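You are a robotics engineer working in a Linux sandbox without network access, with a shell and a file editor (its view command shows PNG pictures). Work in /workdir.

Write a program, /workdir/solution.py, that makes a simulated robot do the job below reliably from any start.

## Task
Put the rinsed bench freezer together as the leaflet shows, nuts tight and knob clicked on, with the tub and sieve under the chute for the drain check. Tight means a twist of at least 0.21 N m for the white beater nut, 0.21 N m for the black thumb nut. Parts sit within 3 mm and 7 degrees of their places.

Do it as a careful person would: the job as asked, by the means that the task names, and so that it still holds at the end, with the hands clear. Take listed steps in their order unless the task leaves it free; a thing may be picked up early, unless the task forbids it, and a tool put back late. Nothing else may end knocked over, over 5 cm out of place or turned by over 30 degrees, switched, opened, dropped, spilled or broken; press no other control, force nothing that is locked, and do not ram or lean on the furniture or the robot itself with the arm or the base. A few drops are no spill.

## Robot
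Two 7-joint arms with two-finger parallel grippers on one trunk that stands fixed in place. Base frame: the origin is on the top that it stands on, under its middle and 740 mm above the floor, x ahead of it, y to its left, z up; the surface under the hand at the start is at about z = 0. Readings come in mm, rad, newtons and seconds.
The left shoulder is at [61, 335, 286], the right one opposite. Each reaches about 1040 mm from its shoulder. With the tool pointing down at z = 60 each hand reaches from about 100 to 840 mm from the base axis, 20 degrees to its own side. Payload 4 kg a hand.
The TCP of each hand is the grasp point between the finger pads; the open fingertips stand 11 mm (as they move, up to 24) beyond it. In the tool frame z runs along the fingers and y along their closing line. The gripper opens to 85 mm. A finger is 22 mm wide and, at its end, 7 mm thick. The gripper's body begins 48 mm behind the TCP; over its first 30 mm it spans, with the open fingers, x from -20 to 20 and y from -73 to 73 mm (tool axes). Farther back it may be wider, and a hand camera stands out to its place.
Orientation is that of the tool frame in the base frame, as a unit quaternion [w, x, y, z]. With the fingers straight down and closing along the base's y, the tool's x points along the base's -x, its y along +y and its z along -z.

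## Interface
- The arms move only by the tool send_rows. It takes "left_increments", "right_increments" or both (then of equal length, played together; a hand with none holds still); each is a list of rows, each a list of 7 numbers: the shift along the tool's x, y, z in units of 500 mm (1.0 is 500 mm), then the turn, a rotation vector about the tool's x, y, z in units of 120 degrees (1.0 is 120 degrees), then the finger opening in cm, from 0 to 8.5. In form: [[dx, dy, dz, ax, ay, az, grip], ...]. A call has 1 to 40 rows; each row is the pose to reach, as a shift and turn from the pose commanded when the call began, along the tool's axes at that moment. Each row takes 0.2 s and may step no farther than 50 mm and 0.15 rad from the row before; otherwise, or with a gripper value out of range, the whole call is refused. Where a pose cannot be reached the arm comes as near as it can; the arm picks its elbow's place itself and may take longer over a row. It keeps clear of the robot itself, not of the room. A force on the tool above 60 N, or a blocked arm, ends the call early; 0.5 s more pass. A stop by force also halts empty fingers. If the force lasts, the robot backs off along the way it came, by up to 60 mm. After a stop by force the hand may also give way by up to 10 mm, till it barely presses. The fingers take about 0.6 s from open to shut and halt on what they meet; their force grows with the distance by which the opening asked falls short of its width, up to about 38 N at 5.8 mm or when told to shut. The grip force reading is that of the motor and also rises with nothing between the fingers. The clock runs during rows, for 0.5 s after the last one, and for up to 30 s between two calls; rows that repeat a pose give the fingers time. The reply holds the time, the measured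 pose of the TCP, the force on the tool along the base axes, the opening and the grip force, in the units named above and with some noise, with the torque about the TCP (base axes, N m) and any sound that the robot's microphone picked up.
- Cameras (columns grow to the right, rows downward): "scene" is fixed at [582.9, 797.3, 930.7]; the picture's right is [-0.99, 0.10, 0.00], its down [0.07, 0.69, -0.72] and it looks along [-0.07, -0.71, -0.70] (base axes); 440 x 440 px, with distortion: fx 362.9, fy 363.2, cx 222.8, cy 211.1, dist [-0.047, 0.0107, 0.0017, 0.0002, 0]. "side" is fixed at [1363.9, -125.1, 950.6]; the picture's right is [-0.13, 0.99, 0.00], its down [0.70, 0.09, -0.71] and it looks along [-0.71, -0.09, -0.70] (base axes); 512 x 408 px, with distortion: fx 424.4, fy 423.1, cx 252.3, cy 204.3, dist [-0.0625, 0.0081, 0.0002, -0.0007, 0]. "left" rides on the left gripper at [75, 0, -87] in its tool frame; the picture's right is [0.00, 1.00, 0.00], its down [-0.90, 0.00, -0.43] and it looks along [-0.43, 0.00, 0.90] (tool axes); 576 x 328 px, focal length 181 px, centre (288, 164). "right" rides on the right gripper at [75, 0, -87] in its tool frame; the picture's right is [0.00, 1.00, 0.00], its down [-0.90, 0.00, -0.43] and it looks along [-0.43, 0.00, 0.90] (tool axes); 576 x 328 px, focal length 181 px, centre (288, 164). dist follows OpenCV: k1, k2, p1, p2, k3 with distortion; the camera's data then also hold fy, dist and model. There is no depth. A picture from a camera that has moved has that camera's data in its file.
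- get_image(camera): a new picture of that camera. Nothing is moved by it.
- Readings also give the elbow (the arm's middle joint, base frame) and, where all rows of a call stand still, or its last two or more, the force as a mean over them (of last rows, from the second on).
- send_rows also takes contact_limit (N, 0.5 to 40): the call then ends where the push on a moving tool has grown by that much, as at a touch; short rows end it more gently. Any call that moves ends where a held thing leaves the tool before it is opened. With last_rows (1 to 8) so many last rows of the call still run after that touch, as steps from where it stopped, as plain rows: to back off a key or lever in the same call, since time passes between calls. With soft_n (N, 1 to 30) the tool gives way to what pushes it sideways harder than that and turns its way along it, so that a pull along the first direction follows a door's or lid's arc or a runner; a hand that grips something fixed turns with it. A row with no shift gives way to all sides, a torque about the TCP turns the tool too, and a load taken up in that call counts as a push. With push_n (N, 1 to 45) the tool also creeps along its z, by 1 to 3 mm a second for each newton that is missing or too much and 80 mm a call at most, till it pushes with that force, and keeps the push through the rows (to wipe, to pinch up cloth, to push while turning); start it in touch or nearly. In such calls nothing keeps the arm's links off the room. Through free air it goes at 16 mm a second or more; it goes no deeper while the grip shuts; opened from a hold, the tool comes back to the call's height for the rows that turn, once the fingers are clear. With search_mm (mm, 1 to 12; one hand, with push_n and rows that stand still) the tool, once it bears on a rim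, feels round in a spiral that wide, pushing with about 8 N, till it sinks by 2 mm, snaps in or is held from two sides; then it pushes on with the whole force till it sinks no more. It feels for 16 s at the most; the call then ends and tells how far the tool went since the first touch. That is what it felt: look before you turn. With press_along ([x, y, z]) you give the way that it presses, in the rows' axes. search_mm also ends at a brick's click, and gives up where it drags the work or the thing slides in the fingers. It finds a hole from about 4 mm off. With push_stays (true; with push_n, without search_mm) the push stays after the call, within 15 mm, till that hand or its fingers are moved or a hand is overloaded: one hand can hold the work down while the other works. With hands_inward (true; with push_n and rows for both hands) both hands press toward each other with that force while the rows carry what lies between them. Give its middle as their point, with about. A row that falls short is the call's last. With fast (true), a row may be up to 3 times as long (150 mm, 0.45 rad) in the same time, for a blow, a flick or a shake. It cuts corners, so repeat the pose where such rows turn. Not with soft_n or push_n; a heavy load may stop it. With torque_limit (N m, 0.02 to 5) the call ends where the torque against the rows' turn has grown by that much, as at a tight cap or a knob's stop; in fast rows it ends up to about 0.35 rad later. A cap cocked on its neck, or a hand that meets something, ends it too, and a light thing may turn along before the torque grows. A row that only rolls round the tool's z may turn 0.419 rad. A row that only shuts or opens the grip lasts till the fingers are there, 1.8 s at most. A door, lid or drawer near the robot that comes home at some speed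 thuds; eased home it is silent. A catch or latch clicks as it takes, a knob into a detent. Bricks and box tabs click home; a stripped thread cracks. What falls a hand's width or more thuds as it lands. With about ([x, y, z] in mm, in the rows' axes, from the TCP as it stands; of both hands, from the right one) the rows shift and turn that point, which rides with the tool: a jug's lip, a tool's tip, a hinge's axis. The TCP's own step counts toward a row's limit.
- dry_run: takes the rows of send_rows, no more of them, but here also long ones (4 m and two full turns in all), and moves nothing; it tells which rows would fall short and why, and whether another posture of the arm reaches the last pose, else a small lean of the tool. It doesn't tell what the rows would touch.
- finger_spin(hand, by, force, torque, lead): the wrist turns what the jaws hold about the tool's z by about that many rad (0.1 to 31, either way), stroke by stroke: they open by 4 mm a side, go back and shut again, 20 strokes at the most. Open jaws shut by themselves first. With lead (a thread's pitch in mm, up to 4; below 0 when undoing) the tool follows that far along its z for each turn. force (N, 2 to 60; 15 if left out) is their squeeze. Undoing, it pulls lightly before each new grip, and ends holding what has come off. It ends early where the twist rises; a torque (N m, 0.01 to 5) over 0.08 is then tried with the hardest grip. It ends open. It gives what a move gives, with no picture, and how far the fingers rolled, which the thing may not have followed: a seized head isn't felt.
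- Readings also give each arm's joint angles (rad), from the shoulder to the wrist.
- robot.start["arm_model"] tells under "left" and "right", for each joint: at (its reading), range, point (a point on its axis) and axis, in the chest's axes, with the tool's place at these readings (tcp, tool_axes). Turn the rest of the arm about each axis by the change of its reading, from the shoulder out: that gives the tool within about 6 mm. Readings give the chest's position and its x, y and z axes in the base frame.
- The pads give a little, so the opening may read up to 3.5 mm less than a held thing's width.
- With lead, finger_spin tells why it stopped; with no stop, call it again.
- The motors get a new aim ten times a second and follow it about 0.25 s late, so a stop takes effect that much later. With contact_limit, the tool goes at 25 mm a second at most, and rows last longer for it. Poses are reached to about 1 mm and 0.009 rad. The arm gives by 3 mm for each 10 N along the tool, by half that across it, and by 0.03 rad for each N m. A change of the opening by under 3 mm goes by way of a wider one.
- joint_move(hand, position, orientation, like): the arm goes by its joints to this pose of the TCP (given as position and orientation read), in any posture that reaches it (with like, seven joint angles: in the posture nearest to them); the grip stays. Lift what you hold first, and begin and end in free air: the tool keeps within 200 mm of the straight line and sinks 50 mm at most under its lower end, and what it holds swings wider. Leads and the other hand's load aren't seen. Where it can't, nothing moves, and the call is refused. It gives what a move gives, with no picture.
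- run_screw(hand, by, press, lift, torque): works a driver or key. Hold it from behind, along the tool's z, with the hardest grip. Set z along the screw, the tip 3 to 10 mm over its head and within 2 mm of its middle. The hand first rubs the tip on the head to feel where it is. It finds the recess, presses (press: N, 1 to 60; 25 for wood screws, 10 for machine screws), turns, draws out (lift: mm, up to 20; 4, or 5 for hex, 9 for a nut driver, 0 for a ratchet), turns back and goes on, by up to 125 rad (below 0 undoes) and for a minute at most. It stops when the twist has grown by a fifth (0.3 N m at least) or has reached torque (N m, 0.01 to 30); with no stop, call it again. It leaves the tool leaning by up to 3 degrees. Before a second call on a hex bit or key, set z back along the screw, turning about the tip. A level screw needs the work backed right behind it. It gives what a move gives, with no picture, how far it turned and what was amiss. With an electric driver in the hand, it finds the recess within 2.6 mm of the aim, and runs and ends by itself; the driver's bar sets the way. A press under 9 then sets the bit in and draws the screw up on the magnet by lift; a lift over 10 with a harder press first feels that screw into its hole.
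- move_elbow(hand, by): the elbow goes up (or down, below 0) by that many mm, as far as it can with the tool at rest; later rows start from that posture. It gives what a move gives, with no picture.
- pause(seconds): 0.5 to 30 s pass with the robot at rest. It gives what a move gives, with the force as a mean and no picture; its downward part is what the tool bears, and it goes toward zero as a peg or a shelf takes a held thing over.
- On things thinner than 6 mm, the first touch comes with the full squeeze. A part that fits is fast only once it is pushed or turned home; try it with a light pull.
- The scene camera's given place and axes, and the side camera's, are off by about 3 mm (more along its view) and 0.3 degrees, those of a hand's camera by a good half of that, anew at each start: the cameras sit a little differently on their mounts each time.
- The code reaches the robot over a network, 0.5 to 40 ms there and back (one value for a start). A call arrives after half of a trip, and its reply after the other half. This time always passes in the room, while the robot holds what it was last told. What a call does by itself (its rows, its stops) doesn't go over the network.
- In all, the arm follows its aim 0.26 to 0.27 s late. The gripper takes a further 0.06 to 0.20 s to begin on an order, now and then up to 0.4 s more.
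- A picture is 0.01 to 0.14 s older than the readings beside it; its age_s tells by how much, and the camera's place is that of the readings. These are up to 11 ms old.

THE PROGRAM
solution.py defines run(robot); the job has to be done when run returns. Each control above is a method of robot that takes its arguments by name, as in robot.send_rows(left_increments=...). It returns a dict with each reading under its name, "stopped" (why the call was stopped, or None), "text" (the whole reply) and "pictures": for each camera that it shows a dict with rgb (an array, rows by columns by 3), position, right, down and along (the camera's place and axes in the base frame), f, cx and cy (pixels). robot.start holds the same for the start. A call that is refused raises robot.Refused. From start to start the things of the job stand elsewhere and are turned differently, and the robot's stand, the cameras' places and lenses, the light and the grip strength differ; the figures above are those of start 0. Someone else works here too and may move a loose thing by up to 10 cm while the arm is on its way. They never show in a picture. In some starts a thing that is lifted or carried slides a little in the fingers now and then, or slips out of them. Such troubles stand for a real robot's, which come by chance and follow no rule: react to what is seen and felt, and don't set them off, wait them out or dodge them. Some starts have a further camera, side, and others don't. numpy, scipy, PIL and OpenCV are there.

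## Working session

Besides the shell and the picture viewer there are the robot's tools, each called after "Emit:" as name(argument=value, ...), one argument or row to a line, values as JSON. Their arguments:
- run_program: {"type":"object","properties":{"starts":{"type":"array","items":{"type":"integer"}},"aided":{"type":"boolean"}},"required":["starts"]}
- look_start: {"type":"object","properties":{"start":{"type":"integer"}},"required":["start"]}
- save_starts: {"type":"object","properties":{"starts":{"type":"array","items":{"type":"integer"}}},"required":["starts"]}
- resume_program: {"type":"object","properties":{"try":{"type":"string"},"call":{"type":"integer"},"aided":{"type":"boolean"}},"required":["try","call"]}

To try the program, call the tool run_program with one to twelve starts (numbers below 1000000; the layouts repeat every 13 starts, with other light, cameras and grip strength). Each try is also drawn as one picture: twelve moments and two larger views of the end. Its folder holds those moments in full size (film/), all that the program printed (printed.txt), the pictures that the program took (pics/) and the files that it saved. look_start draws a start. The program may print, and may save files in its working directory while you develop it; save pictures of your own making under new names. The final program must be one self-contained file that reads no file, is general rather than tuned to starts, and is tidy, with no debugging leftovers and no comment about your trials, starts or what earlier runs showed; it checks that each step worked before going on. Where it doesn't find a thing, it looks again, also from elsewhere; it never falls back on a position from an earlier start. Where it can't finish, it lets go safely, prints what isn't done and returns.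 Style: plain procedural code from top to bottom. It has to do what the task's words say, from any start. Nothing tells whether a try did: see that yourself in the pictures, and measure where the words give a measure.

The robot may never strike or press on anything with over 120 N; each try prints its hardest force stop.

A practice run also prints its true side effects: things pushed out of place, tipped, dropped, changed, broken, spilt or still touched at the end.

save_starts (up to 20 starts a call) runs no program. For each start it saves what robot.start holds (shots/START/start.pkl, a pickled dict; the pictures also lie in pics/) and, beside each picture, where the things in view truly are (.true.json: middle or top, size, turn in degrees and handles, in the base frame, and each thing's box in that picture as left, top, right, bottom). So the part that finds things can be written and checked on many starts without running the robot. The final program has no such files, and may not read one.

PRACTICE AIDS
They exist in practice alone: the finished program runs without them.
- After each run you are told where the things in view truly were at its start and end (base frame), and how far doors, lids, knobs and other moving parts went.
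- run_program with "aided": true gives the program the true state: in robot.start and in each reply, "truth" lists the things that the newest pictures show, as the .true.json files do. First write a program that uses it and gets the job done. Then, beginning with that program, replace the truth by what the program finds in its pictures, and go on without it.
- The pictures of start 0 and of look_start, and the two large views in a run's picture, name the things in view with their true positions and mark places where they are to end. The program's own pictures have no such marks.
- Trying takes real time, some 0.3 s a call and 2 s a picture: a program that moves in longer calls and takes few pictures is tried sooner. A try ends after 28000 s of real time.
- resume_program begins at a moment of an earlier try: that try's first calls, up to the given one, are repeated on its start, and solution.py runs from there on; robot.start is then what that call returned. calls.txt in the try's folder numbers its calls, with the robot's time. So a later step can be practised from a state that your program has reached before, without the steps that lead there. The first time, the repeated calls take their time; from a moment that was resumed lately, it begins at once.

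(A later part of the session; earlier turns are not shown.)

```bash
cd /workdir && cat src/50_survey.py src/60_handle.py src/70_run.py dev_head.py opt.py
```

```text
# ---------------------------------------------------------------- the first look round



freezer = {}  # hand: the freezer's pose as that hand measures it
missed = {}  # part: the point at which it went missing
LOOKOUTS = [(-20, -430), (170, -450), (200, -210), (-20, -210), (260, 0),
            (170, 450), (-60, 450), (-60, 220), (-230, 130), (190, 210)]  # camera places, freezer's frame


def overhead(hand, point, height=330.0):
    """A pose that holds the camera as nearly over a point as the arm allows."""
    head = heading(hand, point)
    radius = np.clip(norm(point[:2] - shoulder(hand)[:2]) - 60, 260, 640)
    return within_reach(hand, at(*shoulder(hand)[:2], height, head) @ at(radius) @ DOWN)


def hand_for(point):
    """The arm that is best placed to work over a point."""
    return min(HANDS, key=lambda hand: abs(norm(point[:2] - shoulder(hand)[:2]) - 400))


def find_freezer(views):
    fits = [refine('freezer', views, pose, [20, 20, 0, 0, 0, 6]) + (score,)
            for pose, score in candidates('freezer', views, (400, 0), 550, 3)]
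    pose, quality, score = max(fits, key=lambda fit: fit[1] + fit[2] / 3)
    return pose if quality > 0.4 and score > 0.9 else None


def look_over_table(hand):
    """Views of the part of the table that this hand is best placed for."""
    views = []
    for point in apply(places['freezer'], np.c_[LOOKOUTS, np.zeros(len(LOOKOUTS))]):
        if hand_for(point) == hand:
            travel(hand, overhead(hand, point))
            views.append(look(hand))
    return views


def measure_freezer(hand, views):
    """Measures the freezer from close by, and with that corrects the hand's camera and these views."""
    pose, close = places['freezer'], []
    for roll in (-100, 0, 100):
        yaw = heading(hand, pose[:3, 3]) + roll
        travel(hand, within_reach(hand, at(*pose[:2, 3], 250, yaw) @ at(-45) @ DOWN))
        close.append(look(hand))
    freezer[hand] = refine('freezer', close, pose, [12, 12, 0, 0, 0, 3])[0]
    for _ in range(2):
        freezer[hand], step, quality = calibrate(close + views, freezer[hand])
        mounts[hand] = step_of(moved(mounts[hand]) @ moved(step))
        for view in close + views:
            view['pose'] = view['pose'] @ moved(step)
    if quality < 0.3:
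        raise Trouble(f"the {hand} hand's camera does not show the freezer as it should be")
    places['freezer'] = freezer['right']


def map_table(views):
    """Finds all that is still loose, and notes for each spot of the table how much bare room it has."""
    centre = places['freezer'][:3, 3]
    take_stock(['leaflet', 'rack'] + [name for name in PARTS if name not in fitted], views, centre, 700)
    green = plan_view(views, 'green', 0, centre[:2] - 700, 140, 10) > 0.7
    room = 10 * cv2.distanceTransform(np.uint8(green), cv2.DIST_L2, 5)
    rows, columns = np.nonzero(green)
    job['bare'] = np.c_[centre[0] - 700 + 10 * columns, centre[1] - 700 + 10 * rows, 0 * rows, room[green]]


def survey():
    """Finds the freezer, calibrates both hand cameras on it and finds the parts."""
    for hand in HANDS:
        aims[hand], openings[hand], mounts[hand] = tool(hand), OPEN, np.zeros(6)
    places['stand'] = at()
    views = [hand_view(camera, picture) if camera in HANDS else view_of(camera, picture)
             for camera, picture in job['pictures'].items()]
    for hand, side in zip(HANDS, (-1, 1)):
        straighten(hand, at(*shoulder(hand)[:2] + [380, side * 150], 360, side * 20) @ DOWN)
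        views.append(look(hand))
    pose = find_freezer(views)
    for hand, x, y in (('right', 400, -200), ('left', 400, 100), ('right', 500, -550), ('left', 500, 500)):
        if pose is None:
            travel(hand, overhead(hand, np.array([x, y]), 400))
            views += [look(hand), view_of('scene', call('get_image', camera='scene')['pictures']['scene'])]
            pose = find_freezer(views)
    if pose is None:
        raise Trouble('the freezer is not to be seen')
    places['freezer'] = pose
    table = []
    for hand in HANDS:
        views = look_over_table(hand)
        measure_freezer(hand, views)
        table += views
    map_table(table)


def seek(name):
    """Finds a part that is not where it was: first round the place where it went missing, then anywhere."""
    if name in missed:
        near = missed.pop(name)
        hand, views = hand_for(near), []
        for shift in ([0, 0, 0], [70, 70, 0], [-70, -70, 0]):
            travel(hand, overhead(hand, near + shift))
            views.append(look(hand))
            racked = [other for other in PARTS if kind_of(other) in IN_RACK and other not in fitted]
            take_stock(['rack'] + racked if name in racked else [name], views, near, 220)
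            if name in places:
                return
    map_table([view for hand in HANDS for view in look_over_table(hand)])
    if name not in places:
        raise Trouble(f'the {name} is not to be seen')


# ---------------------------------------------------------------- handling one part

TWIST = 0.3  # N m, to which the nuts are tightened
PITCH = 1.0  # of their threads


def vantage(hand, pose, point, height):
    """The tool pose, turned like the given one, that holds the camera at this height over a point."""
    pose = pose.copy()
    pose[:3, 3] += np.r_[point[:2], point[2] + height] - apply(pose, CAMERA)
    pose = within_reach(hand, pose)
    return within_reach(hand, raised(pose, max(0, lift_needed(apply(pose, body_points(hand)), 15))))


def glide(hand, pose, limit):
    """Moves gently to the pose. Returns whether the hand met something on the way."""
    aims[hand] = tool(hand)
    ended = move(hand, pose, contact_limit=limit)
    check_hold(hand)
    return ended is not None


def check_hold(hand):
    if hand in held and width(hand) < job['gripped'] - 2.5:
        name = held.pop(hand)[0]
        missed[name] = tool(hand)[:3, 3]
        raise Trouble(f'the {name} has slipped out of the fingers')


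def load_pose(hand):
    return tool(hand) @ held[hand][1]


def pick_up(plan):
    """Looks at the part from close by, grips it and lifts it clear."""
    name, hand, grip, start = plan['name'], plan['hand'], plan['grip'], plan['start']
    openings[hand] = plan['opening']
    top = shape_of(name)[:, 7].max()
    travel(hand, vantage(hand, start @ grip, apply(start, [0, 0, top]), 135))
    pose, quality = settle(name, [look(hand)], start, 8)
    if quality < 0.35 or gap(pose, start)[0] > 8:
        missed[name] = places.pop(name)[:3, 3]
        raise Trouble(f'the {name} is not where it was')
    places[name] = pose
    over = top - apply(grip, [0, 0, tip_of(plan['opening'])])[2] + 16
    travel(hand, raised(pose @ grip, over))
    if glide(hand, pose @ grip, 6):
        missed[name] = places.pop(name)[:3, 3]
        raise Trouble(f'the fingers met something on their way to the {name}')
    set_fingers(hand, 0)
    del places[name]
    if abs(width(hand) - plan['across']) > min(3, plan['across'] / 2):
        missed[name] = pose[:3, 3]
        raise Trouble(f'the fingers did not shut on the {name} as they should')
    miss = inv(tool(hand)) @ pose @ grip
    miss[1, 3] = 0
    held[hand], job['gripped'] = (name, miss @ inv(grip)), width(hand)
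    plan['sighted'] = sight_load(hand)
    move(hand, raised(aims[hand], 30), step=12)
    check_hold(hand)


def sight_load(hand):
    """How the held part seems to lie off its supposed pose, as a step along the tool's axes, and how surely."""
    name, grip = held[hand]
    view, pads = look(hand), tool(hand) @ at(z=15)
    pose, quality = refine(name, [view], load_pose(hand), [3, 0.7, 6, 1, 8, 1], pads)
    return step_of(inv(pads) @ pose @ inv(load_pose(hand)) @ pads), quality


def carry(plan, pose):
    """Takes the held part to a pose in free air and looks how it lies in the fingers."""
    hand = plan['hand']
    travel(hand, pose @ inv(held[hand][1]))
    check_hold(hand)
    step, quality = sight_load(hand)
    name, grip = held[hand]
    if radius_of(shape_of(name)) > 40 and quality > 0.35:
        held[hand] = name, at(z=15) @ moved(step * [1, 1, 0, 0, 0, 1]) @ at(z=-15) @ grip


def let_go(plan):
    """Opens the fingers and takes them straight up."""
    hand = plan['hand']
    places[plan['name']] = load_pose(hand)
    del held[hand]
    set_fingers(hand, plan['parting'])
    glide(hand, raised(tool(hand), 20), 8)


def set_down(plan, pose):
    """Stands the held part on the table."""
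    hand = plan['hand']
    carry(plan, raised(pose, 30))
    glide(hand, raised(pose, -8) @ inv(held[hand][1]), 4)
    let_go(plan)
    places[plan['name']] = at(*places[plan['name']][:2, 3], pose[2, 3], yaw_of(pose))


def set_aside(name):
    plan = plan_aside(name)
    if plan is None:
        raise Trouble(f'no grip gets the {name} out from where it lies')
    job['plan'] = plan
    pick_up(plan)
    set_down(plan, plan['end'])


def press(hand, force, **options):
    """Pushes the held part straight down. Returns the reply."""
    reply = call('send_rows', **increments(hand, [aims[hand]] * (2 if options else 8)), push_n=force,
                 press_along=[*map(float, -aims[hand][2, :3])], **options)
    aims[hand] = tool(hand)
    check_hold(hand)
    return reply


def insert(plan):
    """Lowers the held part into its seat, feeling for the way where it bears on a rim."""
    name, hand, seat = plan['name'], plan['hand'], plan['end']
    _, entry, slack = SEATS[kind_of(name)]
    above = raised(seat, entry - seat[2, 3])
    # The chute has to pass in under the knob.
    carry(plan, above @ at(y=-22) if name == 'chute' else raised(above, 8))

    def short():
        return load_pose(hand)[2, 3] - seat[2, 3]

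    for x, y in ((0, 0), (2, 0), (-2, 0), (0, 2), (0, -2)):
        glide(hand, at(x, y) @ above @ inv(held[hand][1]), 5)
        glide(hand, at(x, y) @ raised(seat, -6) @ inv(held[hand][1]), 5)
        for _ in range(2):
            if short() > slack:
                press(hand, 8, search_mm=3)
            if short() > slack:
                glide(hand, raised(tool(hand), -short() - 6), 5)
        if short() <= slack:
            return
        glide(hand, raised(tool(hand), entry - load_pose(hand)[2, 3]), 15)
    raise Trouble(f'the {name} does not go into its seat')


def press_gasket(plan):
    """Presses the gasket down round the neck with the shut fingers."""
    hand = plan['hand']
    openings[hand] = 0
    for turn in (30, 150, 270):
        point = apply(freezer[hand] @ at(yaw=turn), [73, 0, 178 + tip_of(0)])
        pose = at(*point, heading(hand, point)) @ DOWN
        travel(hand, raised(pose, 14))
        glide(hand, raised(pose, -5), 8)
        if tool(hand)[2, 3] - point[2] > 2.5:
            press(hand, 8, search_mm=3)
        glide(hand, raised(tool(hand), 12), 8)


def inspect(plan):
    """Looks whether the part sits in its seat."""
    name, hand = plan['name'], plan['hand']
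    move(hand, within_reach(hand, raised(aims[hand], max(30, SEATS[kind_of(name)][1] - plan['end'][2, 3] - 10))))
    pose, quality = refine(name, [look(hand)], plan['end'], [3, 3, 2, 1.5, 1.5, 3 * (kind_of(name) in PERIODS)])
    places[name] = plan['end']
    fitted[name] = plan


def spin(hand, turns):
    """Screws down the nut between the fingers by so many turns at most. Returns its turns and if it is tight."""
    done, tight = 0.0, False
    for _ in range(8):
        if not tight and turns - done > 0.05:
            reply = call('finger_spin', hand=hand, by=min(31, 2 * np.pi * (turns - done)), force=25,
                         torque=TWIST, lead=PITCH)
            done += abs(reply['fingers rolled']) / (2 * np.pi)
            tight = 'twist' in (reply['stopped'] or '')
    aims[hand], openings[hand] = tool(hand), width(hand)
    return done, tight


def screw_on(plan, turns):
    hand, name = plan['hand'], plan['name']
    grip = held.pop(hand)[1]
    done, tight = spin(hand, turns)
    plan['end'] = raised(plan['end'], -done * PITCH)
    places[name] = plan['end']
    glide(hand, raised(tool(hand), 20), 8)
    return tight


def tighten(plan):
    """Grips a nut that is on its thread anew and turns it till it is tight."""
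    hand, name = plan['hand'], plan['name']
    openings[hand] = plan['across'] + 12
    travel(hand, raised(plan['end'] @ plan['grip'], 30))
    glide(hand, plan['end'] @ plan['grip'], 6)
    done, tight = spin(hand, 6)
    plan['end'] = raised(plan['end'], -done * PITCH)
    glide(hand, raised(tool(hand), 20), 8)
    if not tight:
        raise Trouble(f'the {name} does not get tight')


def recover():
    """After a step went wrong: puts back what is held and takes the hands up."""
    for hand in HANDS:
        aims[hand] = tool(hand)
    plan = job['plan']
    hand = plan['hand']
    try:
        check_hold(hand)
        if hand in held:
            set_down(plan, plan['start'])
    except Trouble as trouble:
        print(f'Also: {trouble}')
    if hand not in held:
        set_fingers(hand, min(OPEN, max(width(hand) + 8, plan['parting'])))
        glide(hand, raised(tool(hand), 40), 10)


def fit(name):
    """Fetches a part and puts it into its seat."""
    for _ in range(7):
        try:
            if name not in places:
                seek(name)
            for other in lying_on(name):
                set_aside(other)
            plan = plan_fitting(name, places[name])
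            if plan is None:
                set_aside(name)
                continue
            job['plan'] = plan
            pick_up(plan)
            job['snapped'] = False
            insert(plan)
            if name == 'knob' and not job['snapped']:
                press(plan['hand'], 20)
            if 'nut' in name:
                screw_on(plan, 4.5 if name == 'black nut 1' else 10)
            else:
                let_go(plan)
            if name == 'gasket':
                press_gasket(plan)
            inspect(plan)
            return
        except Trouble as trouble:
            print(f'Trying again: {trouble}')
            recover()
    raise Trouble(f'the {name} could not be fitted')


# ---------------------------------------------------------------- the job

def run(robot):
    job.update(robot.start, robot=robot)
    try:
        survey()
        for name in PARTS:
            fit(name)
            if name == 'black nut 2':
                tighten(fitted['black nut 1'])
                tighten(fitted['black nut 2'])
        print('The freezer is put together.')
    except Trouble as trouble:
        print(f'Stopped: {trouble}. Not done:', ', '.join(name for name in PARTS if name not in fitted))
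    for hand in HANDS:
        park(hand)
import pickle, time, sys, os
np.set_printoptions(suppress=True, precision=1, linewidth=200)
SKIP_SPIN = False
RESUME = None
ONLY = None
LOG = open('log.txt', 'w')
def log(*a):
    print(f"[{COUNT[0]} {job['time_s']:.0f}s]", *[round(float(x), 2) if isinstance(x, (float, np.floating)) else x for x in a], file=LOG, flush=True)
_print = print
def print(*a, **k):
    _print(*a, **k)
    if 'file' not in k: log('PRINT', *a)
NAMES = {'shaft seal': 'seal', 'lid gasket': 'gasket', 'small beater': 'beater', 'barrel lid': 'lid', 'feed hopper': 'hopper', 'finger guard': 'guard', 'hopper cover': 'cover', 'outlet gate': 'gate', 'drip pan': 'pan', 'drain tub': 'tub', 'small sieve': 'sieve', 'outlet chute': 'chute', 'white beater nut': 'white nut', 'black thumb nut': 'black nut', 'scraper': 'scraper', 'red knob': 'knob'}
def extra(reply):
    return ' / '.join(l for l in reply['text'].split('\n') if l and not l.startswith(('left_', 'right_', 'chest', 'time_s', 'left joints', 'right joints', 'stopped', 'picture', 'Picture')))
COUNT = [0]; META = []
def who(depth=2):
    f = sys._getframe(depth); out = []
    while f and len(out) < 3:
        if f.f_code.co_name not in ('call', 'move', '<listcomp>', 'wrapped', 'look', 'refine'): out.append(f.f_code.co_name)
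        f = f.f_back
    return '<'.join(out)
_call = call
def call(control, **arguments):
    COUNT[0] += 1
    reply = _call(control, **arguments)
    hand = arguments.get('hand') or ('left' if 'left_increments' in arguments else 'right' if 'right_increments' in arguments else None)
    if hand:
        opts = {k: v for k, v in arguments.items() if k in ('contact_limit', 'push_n', 'search_mm', 'by')}
        load = ''
        if hand in held and hand in freezer:
            P = inv(freezer[hand]) @ load_pose(hand); load = f'load {P[:3, 3]} t{tilt_of(P):.0f}'
        log('   .', who(), hand[0], control[:6], opts or '', np.array(job[hand + '_position']), 'w', width(hand), 'F', np.array(job[hand + '_wrist_force']), load, (reply['stopped'] or '')[:130], extra(reply)[:200])
    return reply
def truth_near(name, P):
    c = apply(P, [34.5 * (name == 'sieve'), 0, (shape_of(name)[:, 7].max()) / 2])
    T = [t for t in job.get('truth') or [] if NAMES.get(t['name']) == kind_of(name)]
    if not T: return ''
    t = min(T, key=lambda t: norm(c - t['centre']))
    return f"TRUE-est {np.array(t['centre']) - c} tilt {t['tilt']}" + (f" yaw {(t['yaw'] - yaw_of(P) + 90) % 180 - 90:.0f}" if kind_of(name) in PERIODS else '')
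_look = look
def look(hand):
    v = _look(hand)
    META.append(dict(n=COUNT[0], hand=hand, who=who(), view={k: x for k, x in v.items() if k not in ('image', 'free')}, tool=tool(hand), width=width(hand), held=dict(held), places=dict(places), truth=job.get('truth'), name=job.get('plan', {}).get('name')))
    pickle.dump(META, open('meta.pkl', 'wb'))
    return v
_refine = refine
def refine(name, views, pose, spread, frame=None):
    new, q = _refine(name, views, pose, spread, frame)
    w = who()
    if 'find' not in w and 'freezer' not in w:
        fr = pose if frame is None else frame
        log('  FIT', name, w, step_of(inv(fr) @ new @ inv(pose) @ fr), q, truth_near(name, new if 'pick_up' in w and 'sight' not in w else pose))
    return new, q
_take_stock = take_stock
def take_stock(names, *a):
    _take_stock(names, *a); log('STOCK', [(n, step_of(places[n])[[0, 1, 5]].round() if n in places else None) for n in names])
_pick_up = pick_up
def pick_up(plan):
    h = plan['hand']; log('PICK', plan['name'], h, 'lean', round(tilt_of(plan['grip'] @ DOWN)), 'rolls', round(roll_of(h, plan['start'] @ plan['grip'])), round(roll_of(h, plan['end'] @ plan['grip'])), 'open', plan['opening'], plan['parting'], plan['start'][:3, 3], '->', plan['end'][:3, 3])
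    _pick_up(plan)
def save_state(tag):
    pickle.dump(dict(places=places, freezer=freezer, mounts=mounts, tints=tints, held=held, openings=openings, aims=aims, fitted=fitted, missed=missed, job={k: job[k] for k in ('arm_model', 'bare', 'plan') if k in job}), open(f'state_{COUNT[0]}.pkl', 'wb')); log('STATE', COUNT[0], tag)
_survey = survey
def survey():
    if RESUME:
        s = pickle.load(open(f'/workdir/runs/{RESUME[0]}/state_{RESUME[1]}.pkl', 'rb')); COUNT[0] = RESUME[1]
        for k, v in s.items(): globals()[k].update(v)
        call('pause', seconds=0.5)
    else:
        _survey(); log('FREEZER', step_of(freezer['right']), step_of(freezer['left'])); save_state('survey')
_fit = fit
def fit(name):
    if name in fitted or (ONLY and name not in ONLY): return
    _fit(name); save_state(name)
_spin = spin
def spin(hand, turns):
    if SKIP_SPIN:
        set_fingers(hand, 40); return 0.0, True
    r = _spin(hand, turns); log('SPIN', r); return r
_tighten = tighten
def tighten(plan):
    if not SKIP_SPIN and not (RESUME and 'hopper' in fitted): _tighten(plan)
SKIP_SPIN = True
```

```bash
cd /workdir && ls runs | tail -50 && cat /tmp/plan.py; cat tools/meta.py; cat tools/ev.py; ls tools view; nproc
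```

```text
002_start4
003_start0
004_start0
005_start7
007_start7
008_start7
009_start0
009_start1
009_start3
009_start4
009_start5
009_start8
010_start7
011_start7
012_start7
013_start7
014_start0
014_start3
014_start5
015_start10
015_start11
015_start12
015_start14
015_start16
015_start18
015_start2
015_start20
015_start4
015_start6
015_start8
015_start9
016_start10
017_start10
018_start10
019_start6
020_start4
021_start4
022_start4
exec(open('/workdir/tools/lib.py').read())
def desc(p): return 'NONE' if p is None else f"{p['hand'][0]}{tilt_of(p['grip']@DOWN):.0f} {roll_of(p['hand'],p['start']@p['grip']):.0f}/{roll_of(p['hand'],p['end']@p['grip']):.0f}"
for n in map(int,sys.argv[1:]):
    job.update(pickle.load(open(f'/workdir/shots/{n}/start.pkl','rb')))
    S=loads(n); T=truth_of(n); places.clear(); fitted.clear(); freezer.update(S['freezer']); places['freezer']=F=S['freezer']['right']; places['stand']=at(); tints.clear()
    t=time.time(); map_table(S['table']); print('== start',n,'missing',[k for k in PARTS if k not in places],f'{time.time()-t:.0f}s',[(k,step_of(inv(places['rack'])@places[k])[[0,1,5]].round(1)) for k in ('scraper 1','scraper 2','gate') if k in places])
    out=[]
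    for name in PARTS:
        t=time.time(); s=name+':'
        for o in lying_on(name):
            p=plan_aside(o); s+=f' [{o} aside {desc(p)} {p["end"][:2,3].round()}]'; places[o]=p['end']
        p=plan_fitting(name,places[name])
        if p is None:
            p=plan_aside(name); s+=f' [aside {desc(p)} {p and p["end"][:2,3].round()}]'
            if p: places[name]=p['end']; p=plan_fitting(name,places[name])
        out.append(s+desc(p)+(f' ({time.time()-t:.0f}s)' if time.time()-t>2 else ''))
        if p: places[name]=p['end']; fitted[name]=p
    print(' | '.join(out),flush=True)
import sys; sys.path.insert(0,'/workdir/tools')
from lib import *
from PIL import Image
def metas(run):
    return pickle.load(open(glob.glob(f'/workdir/runs/*{run}/meta.pkl')[-1],'rb'))
PICS={}
def mview(run,m):
    d=glob.glob(f'/workdir/runs/*{run}')[-1]
    if d not in PICS: PICS[d]=[(f,json.load(open(f))) for f in glob.glob(d+'/pics/*.json') if 'true' not in f]
    eye=m['view']['pose'][:3,3]
    c=[(norm(np.array(j['position'])-eye)+norm(np.array(j['right'])-m['view']['pose'][:3,0])*100,f) for f,j in PICS[d] if f.endswith(m['hand']+'.json')]
    if 'pic' in m: f=m['pic']
    else:
        order=sorted((f for f,j in PICS[d] if '000_' not in f),key=lambda f:int(os.path.basename(f).split('_')[0])); f=order[[x['n'] for x in metas(run) if x['hand'] in HANDS].index(m['n'])]
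    rgb=np.array(Image.open(f[:-5]+'.png').convert('RGB'))
    v={k:x for k,x in m['view'].items() if k!='colours'}
    v['image']=cv2.GaussianBlur(np.float32(rgb),(0,0),0.5); v['free']=np.ones(rgb.shape[:2],np.uint8)
    for prism in hand_shape(m['width'])[:10]:
        corners = project(v, apply(m['tool'], hull_points([prism], 100)))
        cv2.fillConvexPoly(v['free'], cv2.convexHull(corners.clip(-3000, 3000).round().astype(np.int32)), 0)
    v['free'] = cv2.erode(v['free'], np.ones((5, 5), np.uint8), borderValue=0)
    return v
def at_call(run,n):
    m=[m for m in metas(run) if m['n']==n][0]; places.clear(); places.update(m['places']); return m,mview(run,m)
def show(ims,cols=3,name='m'):
    h=max(i.shape[0] for i in ims); w=max(i.shape[1] for i in ims); rows=(len(ims)+cols-1)//cols
    out=np.zeros((rows*h,min(cols,len(ims))*w,3),np.uint8)
    for k,i in enumerate(ims): out[k//cols*h:k//cols*h+i.shape[0],k%cols*w:k%cols*w+i.shape[1]]=i
    Image.fromarray(out).save(f'/workdir/view/{name}.png')
def plain(v,gamma=.75): return (255*(v['image'].clip(0,255)/255.)**gamma).astype(np.uint8)
def true_pose(m,name,near):
    T=[t for t in m['truth'] or [] if NAMES.get(t['name'])==kind_of(name)]
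    if not T: return None
    return min(T,key=lambda t:norm(np.array(t['centre'])-near[:3,3]))
import sys,re,glob
# prints the lines round troubles, compactly
def short(l):
    l=re.sub(r'stopped in row (\d+) \((\w+) hand\): ',r'STOP\1 ',l); l=l.replace('the force on the tool changed by as much as was asked','touch')
    l=re.sub(r'; the commanded.*?(one|line|lin|$)','',l); l=l.replace('send_r ','').replace("{'contact_limit': ",'{').replace('sight_load','sight')
    l=re.sub(r'<fit(<fit)?','',l); l=re.sub(r' +',' ',l); l=l.replace('[ ','[').replace(' ]',']').replace('pick_up<pick_up','pick'); return l.rstrip()[:W]
W=200
if __name__=='__main__':
    run,a,b=sys.argv[1],int(sys.argv[2]),int(sys.argv[3])
    for l in open(glob.glob(f'/workdir/runs/*{run}/log.txt')[-1]):
        m=re.match(r'\[(\d+) ',l)
        if m and a<=int(m[1])<=b and (len(sys.argv)<5 or re.search(sys.argv[4],l)): print(short(l))
tools:
ev.py
fits.py
geo.py
ins.py
kept.py
lib.py
lib0.py
meas.py
meta.py
montage.py

view:
m.png
m2.png
2
```

View /workdir/start0/pics/000_scene.png

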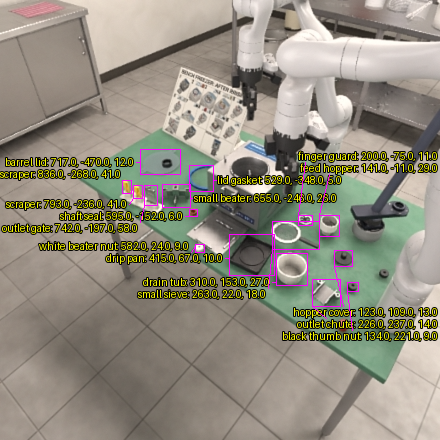

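```bash
cd /workdir && cat tools/lib.py; cat tools/ins.py; cat tools/fits.py; ls runs/015_start10 | head -40; cat runs/014_start0/printed.txt | head -40
```

```text
import sys,time,pickle,glob,json,os
sys.path.insert(0,'/workdir/tools')
for _f in sorted(glob.glob('/workdir/src/[0-8]*.py')): exec(compile(open(_f).read(),_f,'exec'))
np.set_printoptions(suppress=True,precision=2,linewidth=160)
from geo import grid
def overlay(view,name,pose,size=360,r=None,gamma=.75):
    E=edges_seen(view,name,pose);c=project(view,apply(pose,hull_points(shape_of(name),20)))
    mid=(c.max(0)+c.min(0))/2;r=r or (c.max(0)-c.min(0)).max()/2+8
    s=size/(2*r);A=np.array([[s,0,size/2-s*mid[0]],[0,s,size/2-s*mid[1]]])
    im=cv2.warpAffine(view['image'],A,(size,size),flags=cv2.INTER_CUBIC).clip(0,255);im=(255*(im/255.)**gamma).astype(np.uint8)
    for p in project(view,apply(pose,E[:,:3]))@A[:,:2].T+A[:,2]:
        if np.abs(p).max()<1e4: cv2.circle(im,(int(p[0]*16),int(p[1]*16)),16,(255,0,255),-1,cv2.LINE_AA,4)
    return im
PAL={'green':(0,110,0),'blue':(0,0,255),'red':(255,0,0),'orange':(255,140,0),'yellow':(255,255,0),'black':(110,0,110),'steel':(120,120,120),'white':(135,135,135)}
def classes(v):
    return (sum(m[...,None]*np.array(PAL[k]) for k,m in colours_of(v).items()).clip(0,255)*(0.3+0.7*v['free'][...,None])).astype(np.uint8)
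def loads(n, run='009'):
    S=pickle.load(open(f'/workdir/runs/{run}_start{n}/survey.pkl','rb'))
    for v in S['table']+S['close']: v['image']=v['image'].astype(np.float32); v.pop('colours',None)
    return S
def mosaic(views,z,corner,shape,size):
    rows, columns = np.mgrid[:shape[0], :shape[1]]
    points = np.dstack([corner[0] + size * rows, corner[1] + size * columns, z + 0 * rows])
    best=np.zeros(shape); out=np.zeros(shape+(3,),np.float32)
    for v in views:
        eye=v['pose'][:3,3]; px=project(v,points); w=sample(v['free'],px,cv2.INTER_NEAREST)*(eye[2]-z)/norm(points-eye,axis=2)
        out[w>best]=sample(v['image'],px,cv2.INTER_CUBIC)[w>best]; best=np.maximum(best,w)
    return (255*(out.clip(0,255)/255)**.8).astype(np.uint8)
NAMES = {'shaft seal': 'seal', 'lid gasket': 'gasket', 'small beater': 'beater', 'barrel lid': 'lid', 'feed hopper': 'hopper', 'finger guard': 'guard', 'hopper cover': 'cover', 'outlet gate': 'gate', 'drip pan': 'pan', 'drain tub': 'tub', 'small sieve': 'sieve', 'outlet chute': 'chute', 'white beater nut': 'white nut', 'black thumb nut': 'black nut', 'scraper': 'scraper', 'red knob': 'knob'}
def truth_of(n):
    out={}; seen=set()
    for f in [f for m in range(n%13,33,13) for f in glob.glob(f'/workdir/shots/{m}/pics/*.true.json') if m==n]:
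        for t in json.load(open(f))['things']:
            key=(t['name'],tuple(t['centre']))
            k=NAMES.get(t['name'])
            if key in seen: continue
            seen.add(key)
            if k is None: continue
            P = at(*t['centre'][:2], 8 if k in ('scraper', 'gate') else 0, t['yaw'])
            if k == 'sieve': P = P @ at(-34.5)
            if k in ('scraper', 'black nut'): k += ' 2' if k + ' 1' in out else ' 1'
            out[k] = P
    if 'gate' in out: out['rack'] = raised(out['gate'], -8)
    return out
import re,glob,sys,collections
pat=sys.argv[1]
res=collections.defaultdict(list)
for f in sorted(glob.glob(f'/workdir/runs/{pat}/log.txt')):
    run=f.split('/')[-2].split('start')[1]; name=None; seq=[]
    def flush():
        if name and seq: res[name.rstrip(' 12')].append((run,seq[:]))
    for l in open(f):
        m=re.search(r'PICK (.*?) (right|left)',l)
        if m: flush(); name=m[1]; seq=[]
        m=re.search(r'\. (glide|press)<insert.*load \[\s*(\S+)\s+(\S+)\s+(\S+?)\s*\] t(\d+)(.*)',l)
        if m and (m[1]=='press' or 'stopped' in m[6]): seq.append((m[1][0],float(m[2]),float(m[3]),float(m[4])))
    flush()
for k,v in res.items():
    ok=[s[0][3] for r,s in v if len(s)==1]
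    print(k,'direct',len(ok),'z',min(ok,default=0),max(ok,default=0))
    for r,s in v:
        if len(s)>1: print('    ',r,' '.join(f'{a}({x:.1f},{y:.1f},{z:.1f})' for a,x,y,z in s[:4]))
import re,glob,sys,collections,numpy as np
np.set_printoptions(precision=1,suppress=True,linewidth=200)
pat,what=sys.argv[1:3]
res=collections.defaultdict(list)
for f in sorted(glob.glob(f'/workdir/runs/{pat}/log.txt')):
    for l in open(f):
        m=re.search(r'FIT (.*?) ('+what+r')\S* \[(.*?)\] (\S+)(?: TRUE-est \[(.*?)\])?',l)
        if m: res[m[1].rstrip(' 12')].append([*map(float,m[3].split()),float(m[4])]+([*map(float,m[5].split())] if m[5] else [0,0,0]))
for k,v in res.items():
    v=np.array(v); t=v[:,7:]; t=t[np.abs(t).max(1)<30]
    print(f'{k:10s} n={len(v):2d} q',np.sort(v[:,6])[:4].round(2).tolist(),'med',np.median(v[:,6]).round(2),'mean',v[:,:6].mean(0),'max',np.abs(v[:,:6]).max(0),'true: mean',t.mean(0),'max',np.abs(t).max(0) if len(t) else '')
calls.txt
film
film.png
log.txt
meta.pkl
pics
printed.txt
solution.py
state_58.pkl
Trying again: the fingers met something on their way to the seal
The freezer is put together.
```

```bash
cd /workdir && python3 tools/ins.py '01[45]_*' | cut -c1-260 | head -80
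```

```text
gasket direct 13 z 171.0 172.7
seal direct 7 z 93.5 100.4
     14 g(-0.4,-0.2,103.9) p(-0.0,0.6,93.5)
     2 g(1.2,0.4,103.6) p(0.5,0.4,93.8)
     20 g(-0.9,1.1,144.5) p(-0.2,0.8,94.6)
     4 g(-0.5,0.7,142.1) p(0.5,0.9,94.5)
     6 g(0.7,1.4,145.7) p(-0.9,-0.6,94.7)
     8 g(0.1,-0.1,104.3) p(-0.8,0.5,94.6)
beater direct 7 z 97.7 98.2
     11 g(-0.9,-0.3,102.8) p(-0.1,-0.9,98.0)
     14 g(-0.0,1.1,117.8) p(-0.2,0.4,97.6)
     20 g(-0.1,-1.8,137.4) p(-0.6,-1.1,98.0)
     4 g(-0.1,0.7,112.4) p(-0.3,0.5,98.1)
     8 g(-0.4,0.5,117.7) p(0.1,0.6,101.0)
     9 g(0.1,-0.1,115.9) p(-0.4,0.3,97.9)
scraper direct 18 z 100.3 103.7
     3 g(0.5,47.4,136.5) p(-1.7,49.5,100.4)
     14 g(2.5,-47.8,137.6) p(-0.3,-46.2,100.8)
     18 g(1.0,48.3,141.0) p(-1.2,48.1,104.3)
     2 g(-0.2,-48.2,133.2) p(-1.0,-47.4,100.8)
     2 g(1.2,46.1,137.5) p(-1.4,48.2,101.2)
     20 g(-1.5,49.3,137.3) p(-0.5,48.1,100.9)
     4 g(0.4,-47.2,133.8) p(2.4,-46.9,100.9)
     8 g(1.4,48.5,137.6) p(-0.9,48.5,101.2)
white nut direct 8 z 154.9 156.0
     11 g(-0.2,0.1,161.0) p(-0.0,0.9,154.3)
     14 g(0.7,1.1,159.1) p(0.9,1.2,158.9) g(0.8,1.2,158.9) p(1.0,1.0,158.7)
     16 g(0.2,-0.4,161.1) p(-0.5,0.2,155.0)
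     20 g(1.3,0.5,161.0) p(0.9,1.1,154.8)
lid direct 11 z 177.7 180.0
     8 g(0.2,0.4,200.2) p(3.5,-4.3,190.8) g(3.8,-4.5,189.9) p(12.3,-7.8,180.5)
black nut direct 18 z 190.8 193.0
     0 g(20.0,-90.8,198.4) p(19.8,-90.2,190.8)
     3 g(21.5,-91.1,198.9) p(19.8,-91.0,191.2)
     16 g(19.8,90.4,198.6) p(19.4,91.1,191.2)
     20 g(19.7,-91.2,199.2) p(19.9,-90.5,191.5)
     8 g(19.8,-91.3,195.1) p(19.4,-90.7,188.5)
hopper direct 10 z 185.9 186.8
     8 g(-36.4,-0.2,201.9) p(-33.0,0.7,201.8) g(-32.9,0.7,201.9) p(-29.5,0.8,201.8)
     8 g(-37.1,0.1,201.9) p(-35.9,-4.1,201.9) g(-37.4,-3.7,201.8) p(-34.8,-2.8,201.8)
     8 g(-36.0,-0.0,202.3) p(-32.4,-0.4,202.1) g(-32.5,-0.3,202.1) p(-29.6,0.8,201.8)
     8 g(-35.5,0.2,202.0) p(-35.0,-2.9,202.2) g(-36.7,-2.8,202.2) p(-36.6,-5.8,202.1)
     8 g(-36.6,0.4,202.2) p(-37.0,-3.1,202.3) g(-37.4,-3.0,202.4) p(-34.9,-2.6,202.2)
     8 g(-36.2,-0.3,201.9) p(-32.6,0.6,202.0) g(-32.4,0.6,202.1) p(-32.3,-2.9,202.1)
     8 g(-35.6,0.1,202.0) p(-31.7,0.2,202.2) g(-31.7,0.1,202.3) p(-28.6,0.5,202.0)
guard direct 10 z 217.7 218.9
cover direct 10 z 237.8 240.8
gate direct 4 z 89.8 90.2
     3 g(113.3,0.2,149.1) p(113.6,0.1,89.9)
     11 g(114.7,0.1,150.3) p(115.9,-1.7,148.5) g(113.6,-0.9,148.7) p(114.6,-4.1,145.5)
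     16 g(112.3,-0.5,150.2) p(112.0,0.8,148.9) g(111.5,1.1,149.2) p(111.9,3.5,148.0)
     18 g(113.5,-0.3,149.9) p(113.3,0.7,89.7)
     2 g(111.6,0.5,150.2) p(113.7,1.5,90.4)
knob direct 7 z 177.7 178.5
pan direct 7 z 3.8 4.5
tub direct 5 z 8.6 9.5
     2 g(192.4,-0.6,12.7) p(193.7,1.1,8.6)
sieve direct 4 z 34.9 35.3
chute direct 4 z 71.6 72.6
```

```bash
cd /workdir && for r in runs/014_* runs/015_*; do echo "== $r"; grep -h "PRINT" $r/log.txt | cut -c1-170 | head -8; done; grep -h -o "stopped in row [0-9]* ([a-z]* hand): .\{0,90\}" runs/01[45]_*/log.txt | sed 's/stopped in row [0-9]* ([a-z]* hand): //' | sed 's/[0-9.]\+/N/g' | cut -c1-70 | sort | uniq -c | sort -rn | head
```

```text
== runs/014_start0
[80 152s] PRINT Trying again: the fingers met something on their way to the seal
[412 576s] PRINT The freezer is put together.
== runs/014_start3
[404 601s] PRINT Trying again: the fingers met something on their way to the sieve
[413 619s] PRINT Trying again: the fingers met something on their way to the sieve
[422 636s] PRINT Trying again: the fingers met something on their way to the sieve
[431 654s] PRINT Trying again: the fingers met something on their way to the sieve
[440 671s] PRINT Trying again: the fingers met something on their way to the sieve
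[449 688s] PRINT Trying again: the fingers met something on their way to the sieve
[458 706s] PRINT Trying again: the fingers met something on their way to the sieve
[460 709s] PRINT Stopped: the sieve could not be fitted. Not done: sieve, chute
== runs/014_start5
[173 276s] PRINT Trying again: the fingers met something on their way to the white nut
[182 288s] PRINT Trying again: the fingers met something on their way to the white nut
[191 304s] PRINT Trying again: the fingers met something on their way to the white nut
[200 316s] PRINT Trying again: the fingers met something on their way to the white nut
[209 328s] PRINT Trying again: the fingers met something on their way to the white nut
[218 339s] PRINT Trying again: the fingers met something on their way to the white nut
[227 351s] PRINT Trying again: the fingers met something on their way to the white nut
[229 354s] PRINT Stopped: the white nut could not be fitted. Not done: white nut, lid, black nut 1, black nut 2, hopper, guard, cover, gate, knob, pan, tub, sieve, chute
== runs/015_start10
[68 137s] PRINT Trying again: the gasket has slipped out of the fingers
[82 154s] PRINT Trying again: the gasket has slipped out of the fingers
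[96 172s] PRINT Trying again: the gasket has slipped out of the fingers
[110 189s] PRINT Trying again: the gasket has slipped out of the fingers
[124 206s] PRINT Trying again: the gasket has slipped out of the fingers
[138 223s] PRINT Trying again: the gasket has slipped out of the fingers
[152 240s] PRINT Trying again: the gasket has slipped out of the fingers
[154 244s] PRINT Stopped: the gasket could not be fitted. Not done: gasket, seal, beater, scraper 1, scraper 2, white nut, lid, black nut 1, black nut 2, hopper, guard, c
== runs/015_start11
[124 216s] PRINT Trying again: the beater is not where it was
[370 731s] PRINT Trying again: the gate does not go into its seat
[384 752s] PRINT Trying again: the fingers did not shut on the gate as they should
[395 768s] PRINT Trying again: the fingers did not shut on the gate as they should
[406 783s] PRINT Trying again: the fingers did not shut on the gate as they should
[417 799s] PRINT Trying again: the fingers did not shut on the gate as they should
[428 814s] PRINT Trying again: the fingers did not shut on the gate as they should
[439 830s] PRINT Trying again: the fingers did not shut on the gate as they should
== runs/015_start12
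[69 141s] PRINT Trying again: the right hand was stopped on its way: stopped in row 3 (right hand): the held thing left the tool; the commanded pose is now the measured o
[69 141s] PRINT Also: the gasket has slipped out of the fingers
[84 160s] PRINT Trying again: the right hand was stopped on its way: stopped in row 10 (right hand): the arm was blocked; the commanded pose is now the measured one
[84 160s] PRINT Also: the gasket has slipped out of the fingers
[126 212s] PRINT Trying again: the gasket is not to be seen
[160 284s] PRINT Trying again: the gasket is not to be seen
[194 360s] PRINT Trying again: the gasket is not to be seen
[228 435s] PRINT Trying again: the gasket is not to be seen
== runs/015_start14
[409 642s] PRINT Trying again: the sieve has slipped out of the fingers
[452 697s] PRINT The freezer is put together.
== runs/015_start16
[334 512s] PRINT Trying again: the gate is not where it was
[342 524s] PRINT Trying again: the gate is not where it was
[394 753s] PRINT Trying again: the gate does not go into its seat
[408 774s] PRINT Trying again: the fingers did not shut on the gate as they should
[419 791s] PRINT Trying again: the fingers did not shut on the gate as they should
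[427 802s] PRINT Trying again: the gate is not where it was
[438 818s] PRINT Trying again: the fingers did not shut on the gate as they should
[440 822s] PRINT Stopped: the gate could not be fitted. Not done: gate, knob, pan, tub, sieve, chute
== runs/015_start18
[131 221s] PRINT Trying again: the right hand was stopped on its way: stopped in row 12 (right hand): the held thing left the tool; the commanded pose is now the measured
[131 221s] PRINT Also: the beater has slipped out of the fingers
[223 359s] PRINT Trying again: the right hand was stopped on its way: stopped in row 9 (right hand): the held thing left the tool; the commanded pose is now the measured 
[223 359s] PRINT Also: the lid has slipped out of the fingers
[231 371s] PRINT Trying again: the lid is not where it was
[246 392s] PRINT Trying again: the right hand was stopped on its way: stopped in row 12 (right hand): the held thing left the tool; the commanded pose is now the measured
[246 392s] PRINT Also: the lid has slipped out of the fingers
[280 437s] PRINT Trying again: the right hand was stopped on its way: stopped in row 14 (right hand): the held thing left the tool; the commanded pose is now the measured
== runs/015_start2
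[112 195s] PRINT Trying again: the fingers met something on their way to the beater
[389 592s] PRINT Trying again: no grip gets the sieve out from where it lies
[391 595s] PRINT Trying again: no grip gets the sieve out from where it lies
[393 599s] PRINT Trying again: no grip gets the sieve out from where it lies
[395 602s] PRINT Trying again: no grip gets the sieve out from where it lies
[397 606s] PRINT Trying again: no grip gets the sieve out from where it lies
[399 609s] PRINT Trying again: no grip gets the sieve out from where it lies
[401 613s] PRINT Trying again: no grip gets the sieve out from where it lies
== runs/015_start20
[378 599s] PRINT Trying again: the tub is not where it was
[422 660s] PRINT Trying again: the tub is not to be seen
[456 718s] PRINT Trying again: the tub is not to be seen
[490 776s] PRINT Trying again: the tub is not to be seen
[524 835s] PRINT Trying again: the tub is not to be seen
[558 894s] PRINT Trying again: the tub is not to be seen
[592 954s] PRINT Trying again: the tub is not to be seen
[594 968s] PRINT Stopped: the tub could not be fitted. Not done: tub, sieve, chute
== runs/015_start4
[62 136s] PRINT Trying again: the fingers met something on their way to the gasket
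[244 400s] PRINT Trying again: the right hand does not get to [ 19. 207.  55.]
[259 412s] PRINT Trying again: the right hand does not get to [ 19. 207.  55.]
[274 424s] PRINT Trying again: the right hand does not get to [ 19. 207.  55.]
[282 429s] PRINT The right arm keeps its posture: it found no way there; nothing moved
[285 431s] PRINT The right arm keeps its posture: it found no way there; nothing moved
[288 432s] PRINT The right arm keeps its posture: it found no way there; nothing moved
[289 433s] PRINT Trying again: the right hand does not get to [ 19. 207.  55.]
== runs/015_start6
[69 141s] PRINT Trying again: the right hand was stopped on its way: stopped in row 9 (right hand): the arm was blocked; the commanded pose is now the measured one
[73 147s] PRINT Also: the gasket has slipped out of the fingers
[430 624s] PRINT The freezer is put together.
== runs/015_start8
[117 206s] PRINT Trying again: the right hand was stopped on its way: stopped in row 7 (right hand): the held thing left the tool; the commanded pose is now the measured 
[117 206s] PRINT Also: the beater has slipped out of the fingers
[309 640s] PRINT Trying again: the hopper does not go into its seat
[364 842s] PRINT Trying again: the hopper does not go into its seat
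[419 1067s] PRINT Trying again: the hopper does not go into its seat
[474 1291s] PRINT Trying again: the hopper does not go into its seat
[529 1515s] PRINT Trying again: the hopper does not go into its seat
[584 1739s] PRINT Trying again: the hopper does not go into its seat
== runs/015_start9
[116 207s] PRINT Trying again: the right hand was stopped on its way: stopped in row 10 (right hand): the held thing left the tool; the commanded pose is now the measured
[116 207s] PRINT Also: the beater has slipped out of the fingers
[208 345s] PRINT Trying again: the right hand was stopped on its way: stopped in row 7 (right hand): the held thing left the tool; the commanded pose is now the measured 
[208 345s] PRINT Also: the lid has slipped out of the fingers
[216 356s] PRINT Trying again: the lid is not where it was
[349 551s] PRINT Trying again: the right hand was stopped on its way: stopped in row 14 (right hand): the held thing left the tool; the commanded pose is now the measured
[349 551s] PRINT Also: the gate has slipped out of the fingers
[357 562s] PRINT Trying again: the gate is not where it was
    370 the force on the tool changed by as much as was asked; the commanded p
     30 it sank and bears again, or is held from two sides; the commanded pose
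     24 the held thing left the tool; the commanded pose is now the measured o
     15 the force on the tool passed its limit at N N (the readings are from a
      2 the arm was blocked; the commanded pose is now the measured one stops 
      2 the arm was blocked; the commanded pose is now the measured one
```

```bash
cd /workdir && grep -h -i -B2 "slipped\|left the\|leaves the\|no longer" runs/01[45]_*/log.txt | cut -c1-250 | head -60; grep -h -o "heard: [a-z ,]*" runs/01[45]_*/log.txt | sort | uniq -c
```

```text
[65 135s]    . set_fingers<pick_up<pick_up r send_r  [ 319.  -484.2   28.3] w 8.5 F [-0.3  0.4  0.7]   
[67 136s]   FIT gasket sight_load<pick_up<pick_up [ 2.7  0.1 -0.7  0.4 -0.8  0.4] 0.62 TRUE-est [ 2.3 -0.7 -0. ] tilt 0
[68 137s]    . pick_up<pick_up<fit r send_r  [ 319.6 -483.5   59.4] w 0.0 F [ 0.5 -0.2 -0.3] load [ -37.6 -161.3   31.2] t0 stopped in row 3 (right hand): the held thing left the tool; the commanded pose is now the measured one 
[68 137s] PRINT Trying again: the gasket has slipped out of the fingers
--
[79 152s]    . set_fingers<pick_up<pick_up r send_r  [ 318.3 -483.8   29.2] w 8.8 F [-0.4  0.   0.8]   
[81 153s]   FIT gasket sight_load<pick_up<pick_up [ 0.7 -0.1 -0.8  0.4 -0.5  0.1] 0.68 TRUE-est [ 0.  -0.1 -0. ] tilt 0
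[82 154s]    . pick_up<pick_up<fit r send_r  [ 318.5 -483.2   60.2] w 0.0 F [-0.5 -0.2  0.5] load [ -36.9 -161.1   30.9] t0 stopped in row 3 (right hand): the held thing left the tool; the commanded pose is now the measured one 
[82 154s] PRINT Trying again: the gasket has slipped out of the fingers
--
[93 169s]    . set_fingers<pick_up<pick_up r send_r  [ 317.9 -485.    29.3] w 8.6 F [0.  0.  0.4]   
[95 170s]   FIT gasket sight_load<pick_up<pick_up [ 0.6 -0.1 -0.5  0.5 -0.5  0.1] 0.66 TRUE-est [ 0.   0.1 -0.1] tilt 0
[96 172s]    . pick_up<pick_up<fit r send_r  [ 318.  -486.6   59.4] w 0.0 F [ 0.3 -0.6 -0.6] load [ -36.9 -164.4   30.2] t0 stopped in row 3 (right hand): the held thing left the tool; the commanded pose is now the measured one 
[96 172s] PRINT Trying again: the gasket has slipped out of the fingers
--
[109 188s]   FIT gasket sight_load<pick_up<pick_up [-0.2  0.3 -0.4  0.5 -0.8 -0. ] 0.66 TRUE-est [-0.8 -0.7  0.1] tilt 0
[110 189s]    . pick_up<pick_up<fit r send_r  [ 315.4 -485.4   58.3] w 0.0 F [-0.4  0.2  0.1] load [ -38.6 -163.2   30.9] t0  
[110 189s] PRINT Trying again: the gasket has slipped out of the fingers
--
[121 204s]    . set_fingers<pick_up<pick_up r send_r  [ 315.  -485.    29.7] w 8.7 F [ 0.8 -0.4  0.6]   
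[123 205s]   FIT gasket sight_load<pick_up<pick_up [ 0.8  0.2 -0.5  0.4 -0.6  0.1] 0.68 TRUE-est [ 0.2 -0.9  0. ] tilt 0
[124 206s]    . pick_up<pick_up<fit r send_r  [ 314.4 -484.2   60.3] w 0.1 F [-0.1  0.2 -0.7] load [ -40.8 -162.2   30.3] t0 stopped in row 3 (right hand): the held thing left the tool; the commanded pose is now the measured one 
[124 206s] PRINT Trying again: the gasket has slipped out of the fingers
--
[135 221s]    . set_fingers<pick_up<pick_up r send_r  [ 314.3 -485.5   30.2] w 8.8 F [ 0.   0.3 -0.5]   
[137 222s]   FIT gasket sight_load<pick_up<pick_up [ 0.9 -0.1 -0.7  0.3 -0.7  0.1] 0.68 TRUE-est [ 0.9 -0.4 -0. ] tilt 0
[138 223s]    . pick_up<pick_up<fit r send_r  [ 314.7 -484.5   61.7] w 0.0 F [0.3 0.4 0. ] load [ -40.4 -162.4   31.5] t0 stopped in row 3 (right hand): the held thing left the tool; the commanded pose is now the measured one 
[138 223s] PRINT Trying again: the gasket has slipped out of the fingers
--
[149 238s]    . set_fingers<pick_up<pick_up r send_r  [ 315.3 -485.7   28.5] w 8.8 F [ 0.7 -0.9  0.2]   
[151 239s]   FIT gasket sight_load<pick_up<pick_up [ 1.8 -0.2 -0.9  0.3 -0.7  0.3] 0.66 TRUE-est [ 1.8 -0.3  0. ] tilt 0
[152 240s]    . pick_up<pick_up<fit r send_r  [ 315.  -485.    58.6] w 0.0 F [0.  0.3 0. ] load [ -41.2 -162.8   30.2] t0 stopped in row 3 (right hand): the held thing left the tool; the commanded pose is now the measured one 
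[152 240s] PRINT Trying again: the gasket has slipped out of the fingers
--
[67 138s]   FIT gasket sight_load<pick_up<pick_up [-1.4  0.1 -0.6  0.  -0.9 -0.2] 0.71 TRUE-est [-1.5  0.5 -0.1] tilt 0
[68 140s]    . pick_up<pick_up<fit r send_r  [ 318.3 -487.4   59.6] w 9.0 F [-0.4  0.3 -1.1] load [   0.9 -175.    30.6] t0  
[69 141s]    . travel<carry<insert r send_r  [ 318.  -487.6  118.7] w 0.1 F [ 0.1 -0.2  0. ] load [   1.4 -175.3   90.6] t1 stopped in row 3 (right hand): the held thing left the tool; the commanded pose is now the measured one 
[69 141s] PRINT Trying again: the right hand was stopped on its way: stopped in row 3 (right hand): the held thing left the tool; the commanded pose is now the measured one
[69 141s] PRINT Also: the gasket has slipped out of the fingers
--
[84 160s]    . travel<carry<insert r send_r  [ 337.9 -465.1  241.6] w 0.1 F [-0.5  0.5 -2.5] load [  -4.  -150.6  200.1] t11 stopped in row 10 (right hand): the arm was blocked; the commanded pose is now the measured one stops so far: 1
[84 160s] PRINT Trying again: the right hand was stopped on its way: stopped in row 10 (right hand): the arm was blocked; the commanded pose is now the measured one
[84 160s] PRINT Also: the gasket has slipped out of the fingers
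--
[408 641s]   FIT sieve sight_load<pick_up<pick_up [-0.2  0.   0.   0.   1.3  0.1] 0.86 TRUE-est [0.1 0.3 0.5] tilt 0 yaw 0
[409 642s]    . pick_up<pick_up<fit r send_r  [401.  -11.4  77.7] w 0.1 F [-0.1  0.5  0.9] load [ 51.3 174.1  30. ] t0  
[409 642s] PRINT Trying again: the sieve has slipped out of the fingers
--
[129 217s]   FIT beater sight_load<pick_up<pick_up [-0.1  0.2 -0.2  0.  -0.3  0.1] 0.78 TRUE-est [-0.7  0.3 -0. ] tilt 0 yaw 0
[130 218s]    . pick_up<pick_up<fit r send_r  [ 495.3 -560.4   85.9] w 26.9 F [ 0.3  0.3 -2.7] load [ 139.5 -310.4   30.3] t0  
[131 221s]    . travel<carry<insert r send_r  [ 441.5 -349.3  248.7] w 0.1 F [-0.1 -0.4  0.8] load [ 86.  -99.2 193.1] t0 stopped in row 12 (right hand): the held thing left the tool; the commanded pose is now the measured one heard: thud
[131 221s] PRINT Trying again: the right hand was stopped on its way: stopped in row 12 (right hand): the held thing left the tool; the commanded pose is now the measured one
[131 221s] PRINT Also: the beater has slipped out of the fingers
--
[221 355s]   FIT lid sight_load<pick_up<pick_up [-0.5 -0.3  2.1  0.   0.3 -0.7] 0.54 TRUE-est [ 2.3 -0.3 -0. ] tilt 0 yaw -1
[222 357s]    . pick_up<pick_up<fit r send_r  [ 460.5 -695.4   61.3] w 41.2 F [-2.2 -0.3 -1.5] load [  70.6 -458.8   30.1] t0  
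[223 359s]    . travel<carry<insert r send_r  [ 480.6 -527.9  124. ] w 0.1 F [1.8 0.9 1.6] load [ 110.9 -311.6   92.7] t0 stopped in row 9 (right hand): the held thing left the tool; the commanded pose is now the measured one 
[223 359s] PRINT Trying again: the right hand was stopped on its way: stopped in row 9 (right hand): the held thing left the tool; the commanded pose is now the measured one
[223 359s] PRINT Also: the lid has slipped out of the fingers
--
      5 heard: snap
      2 heard: snap 
      5 heard: thud
```

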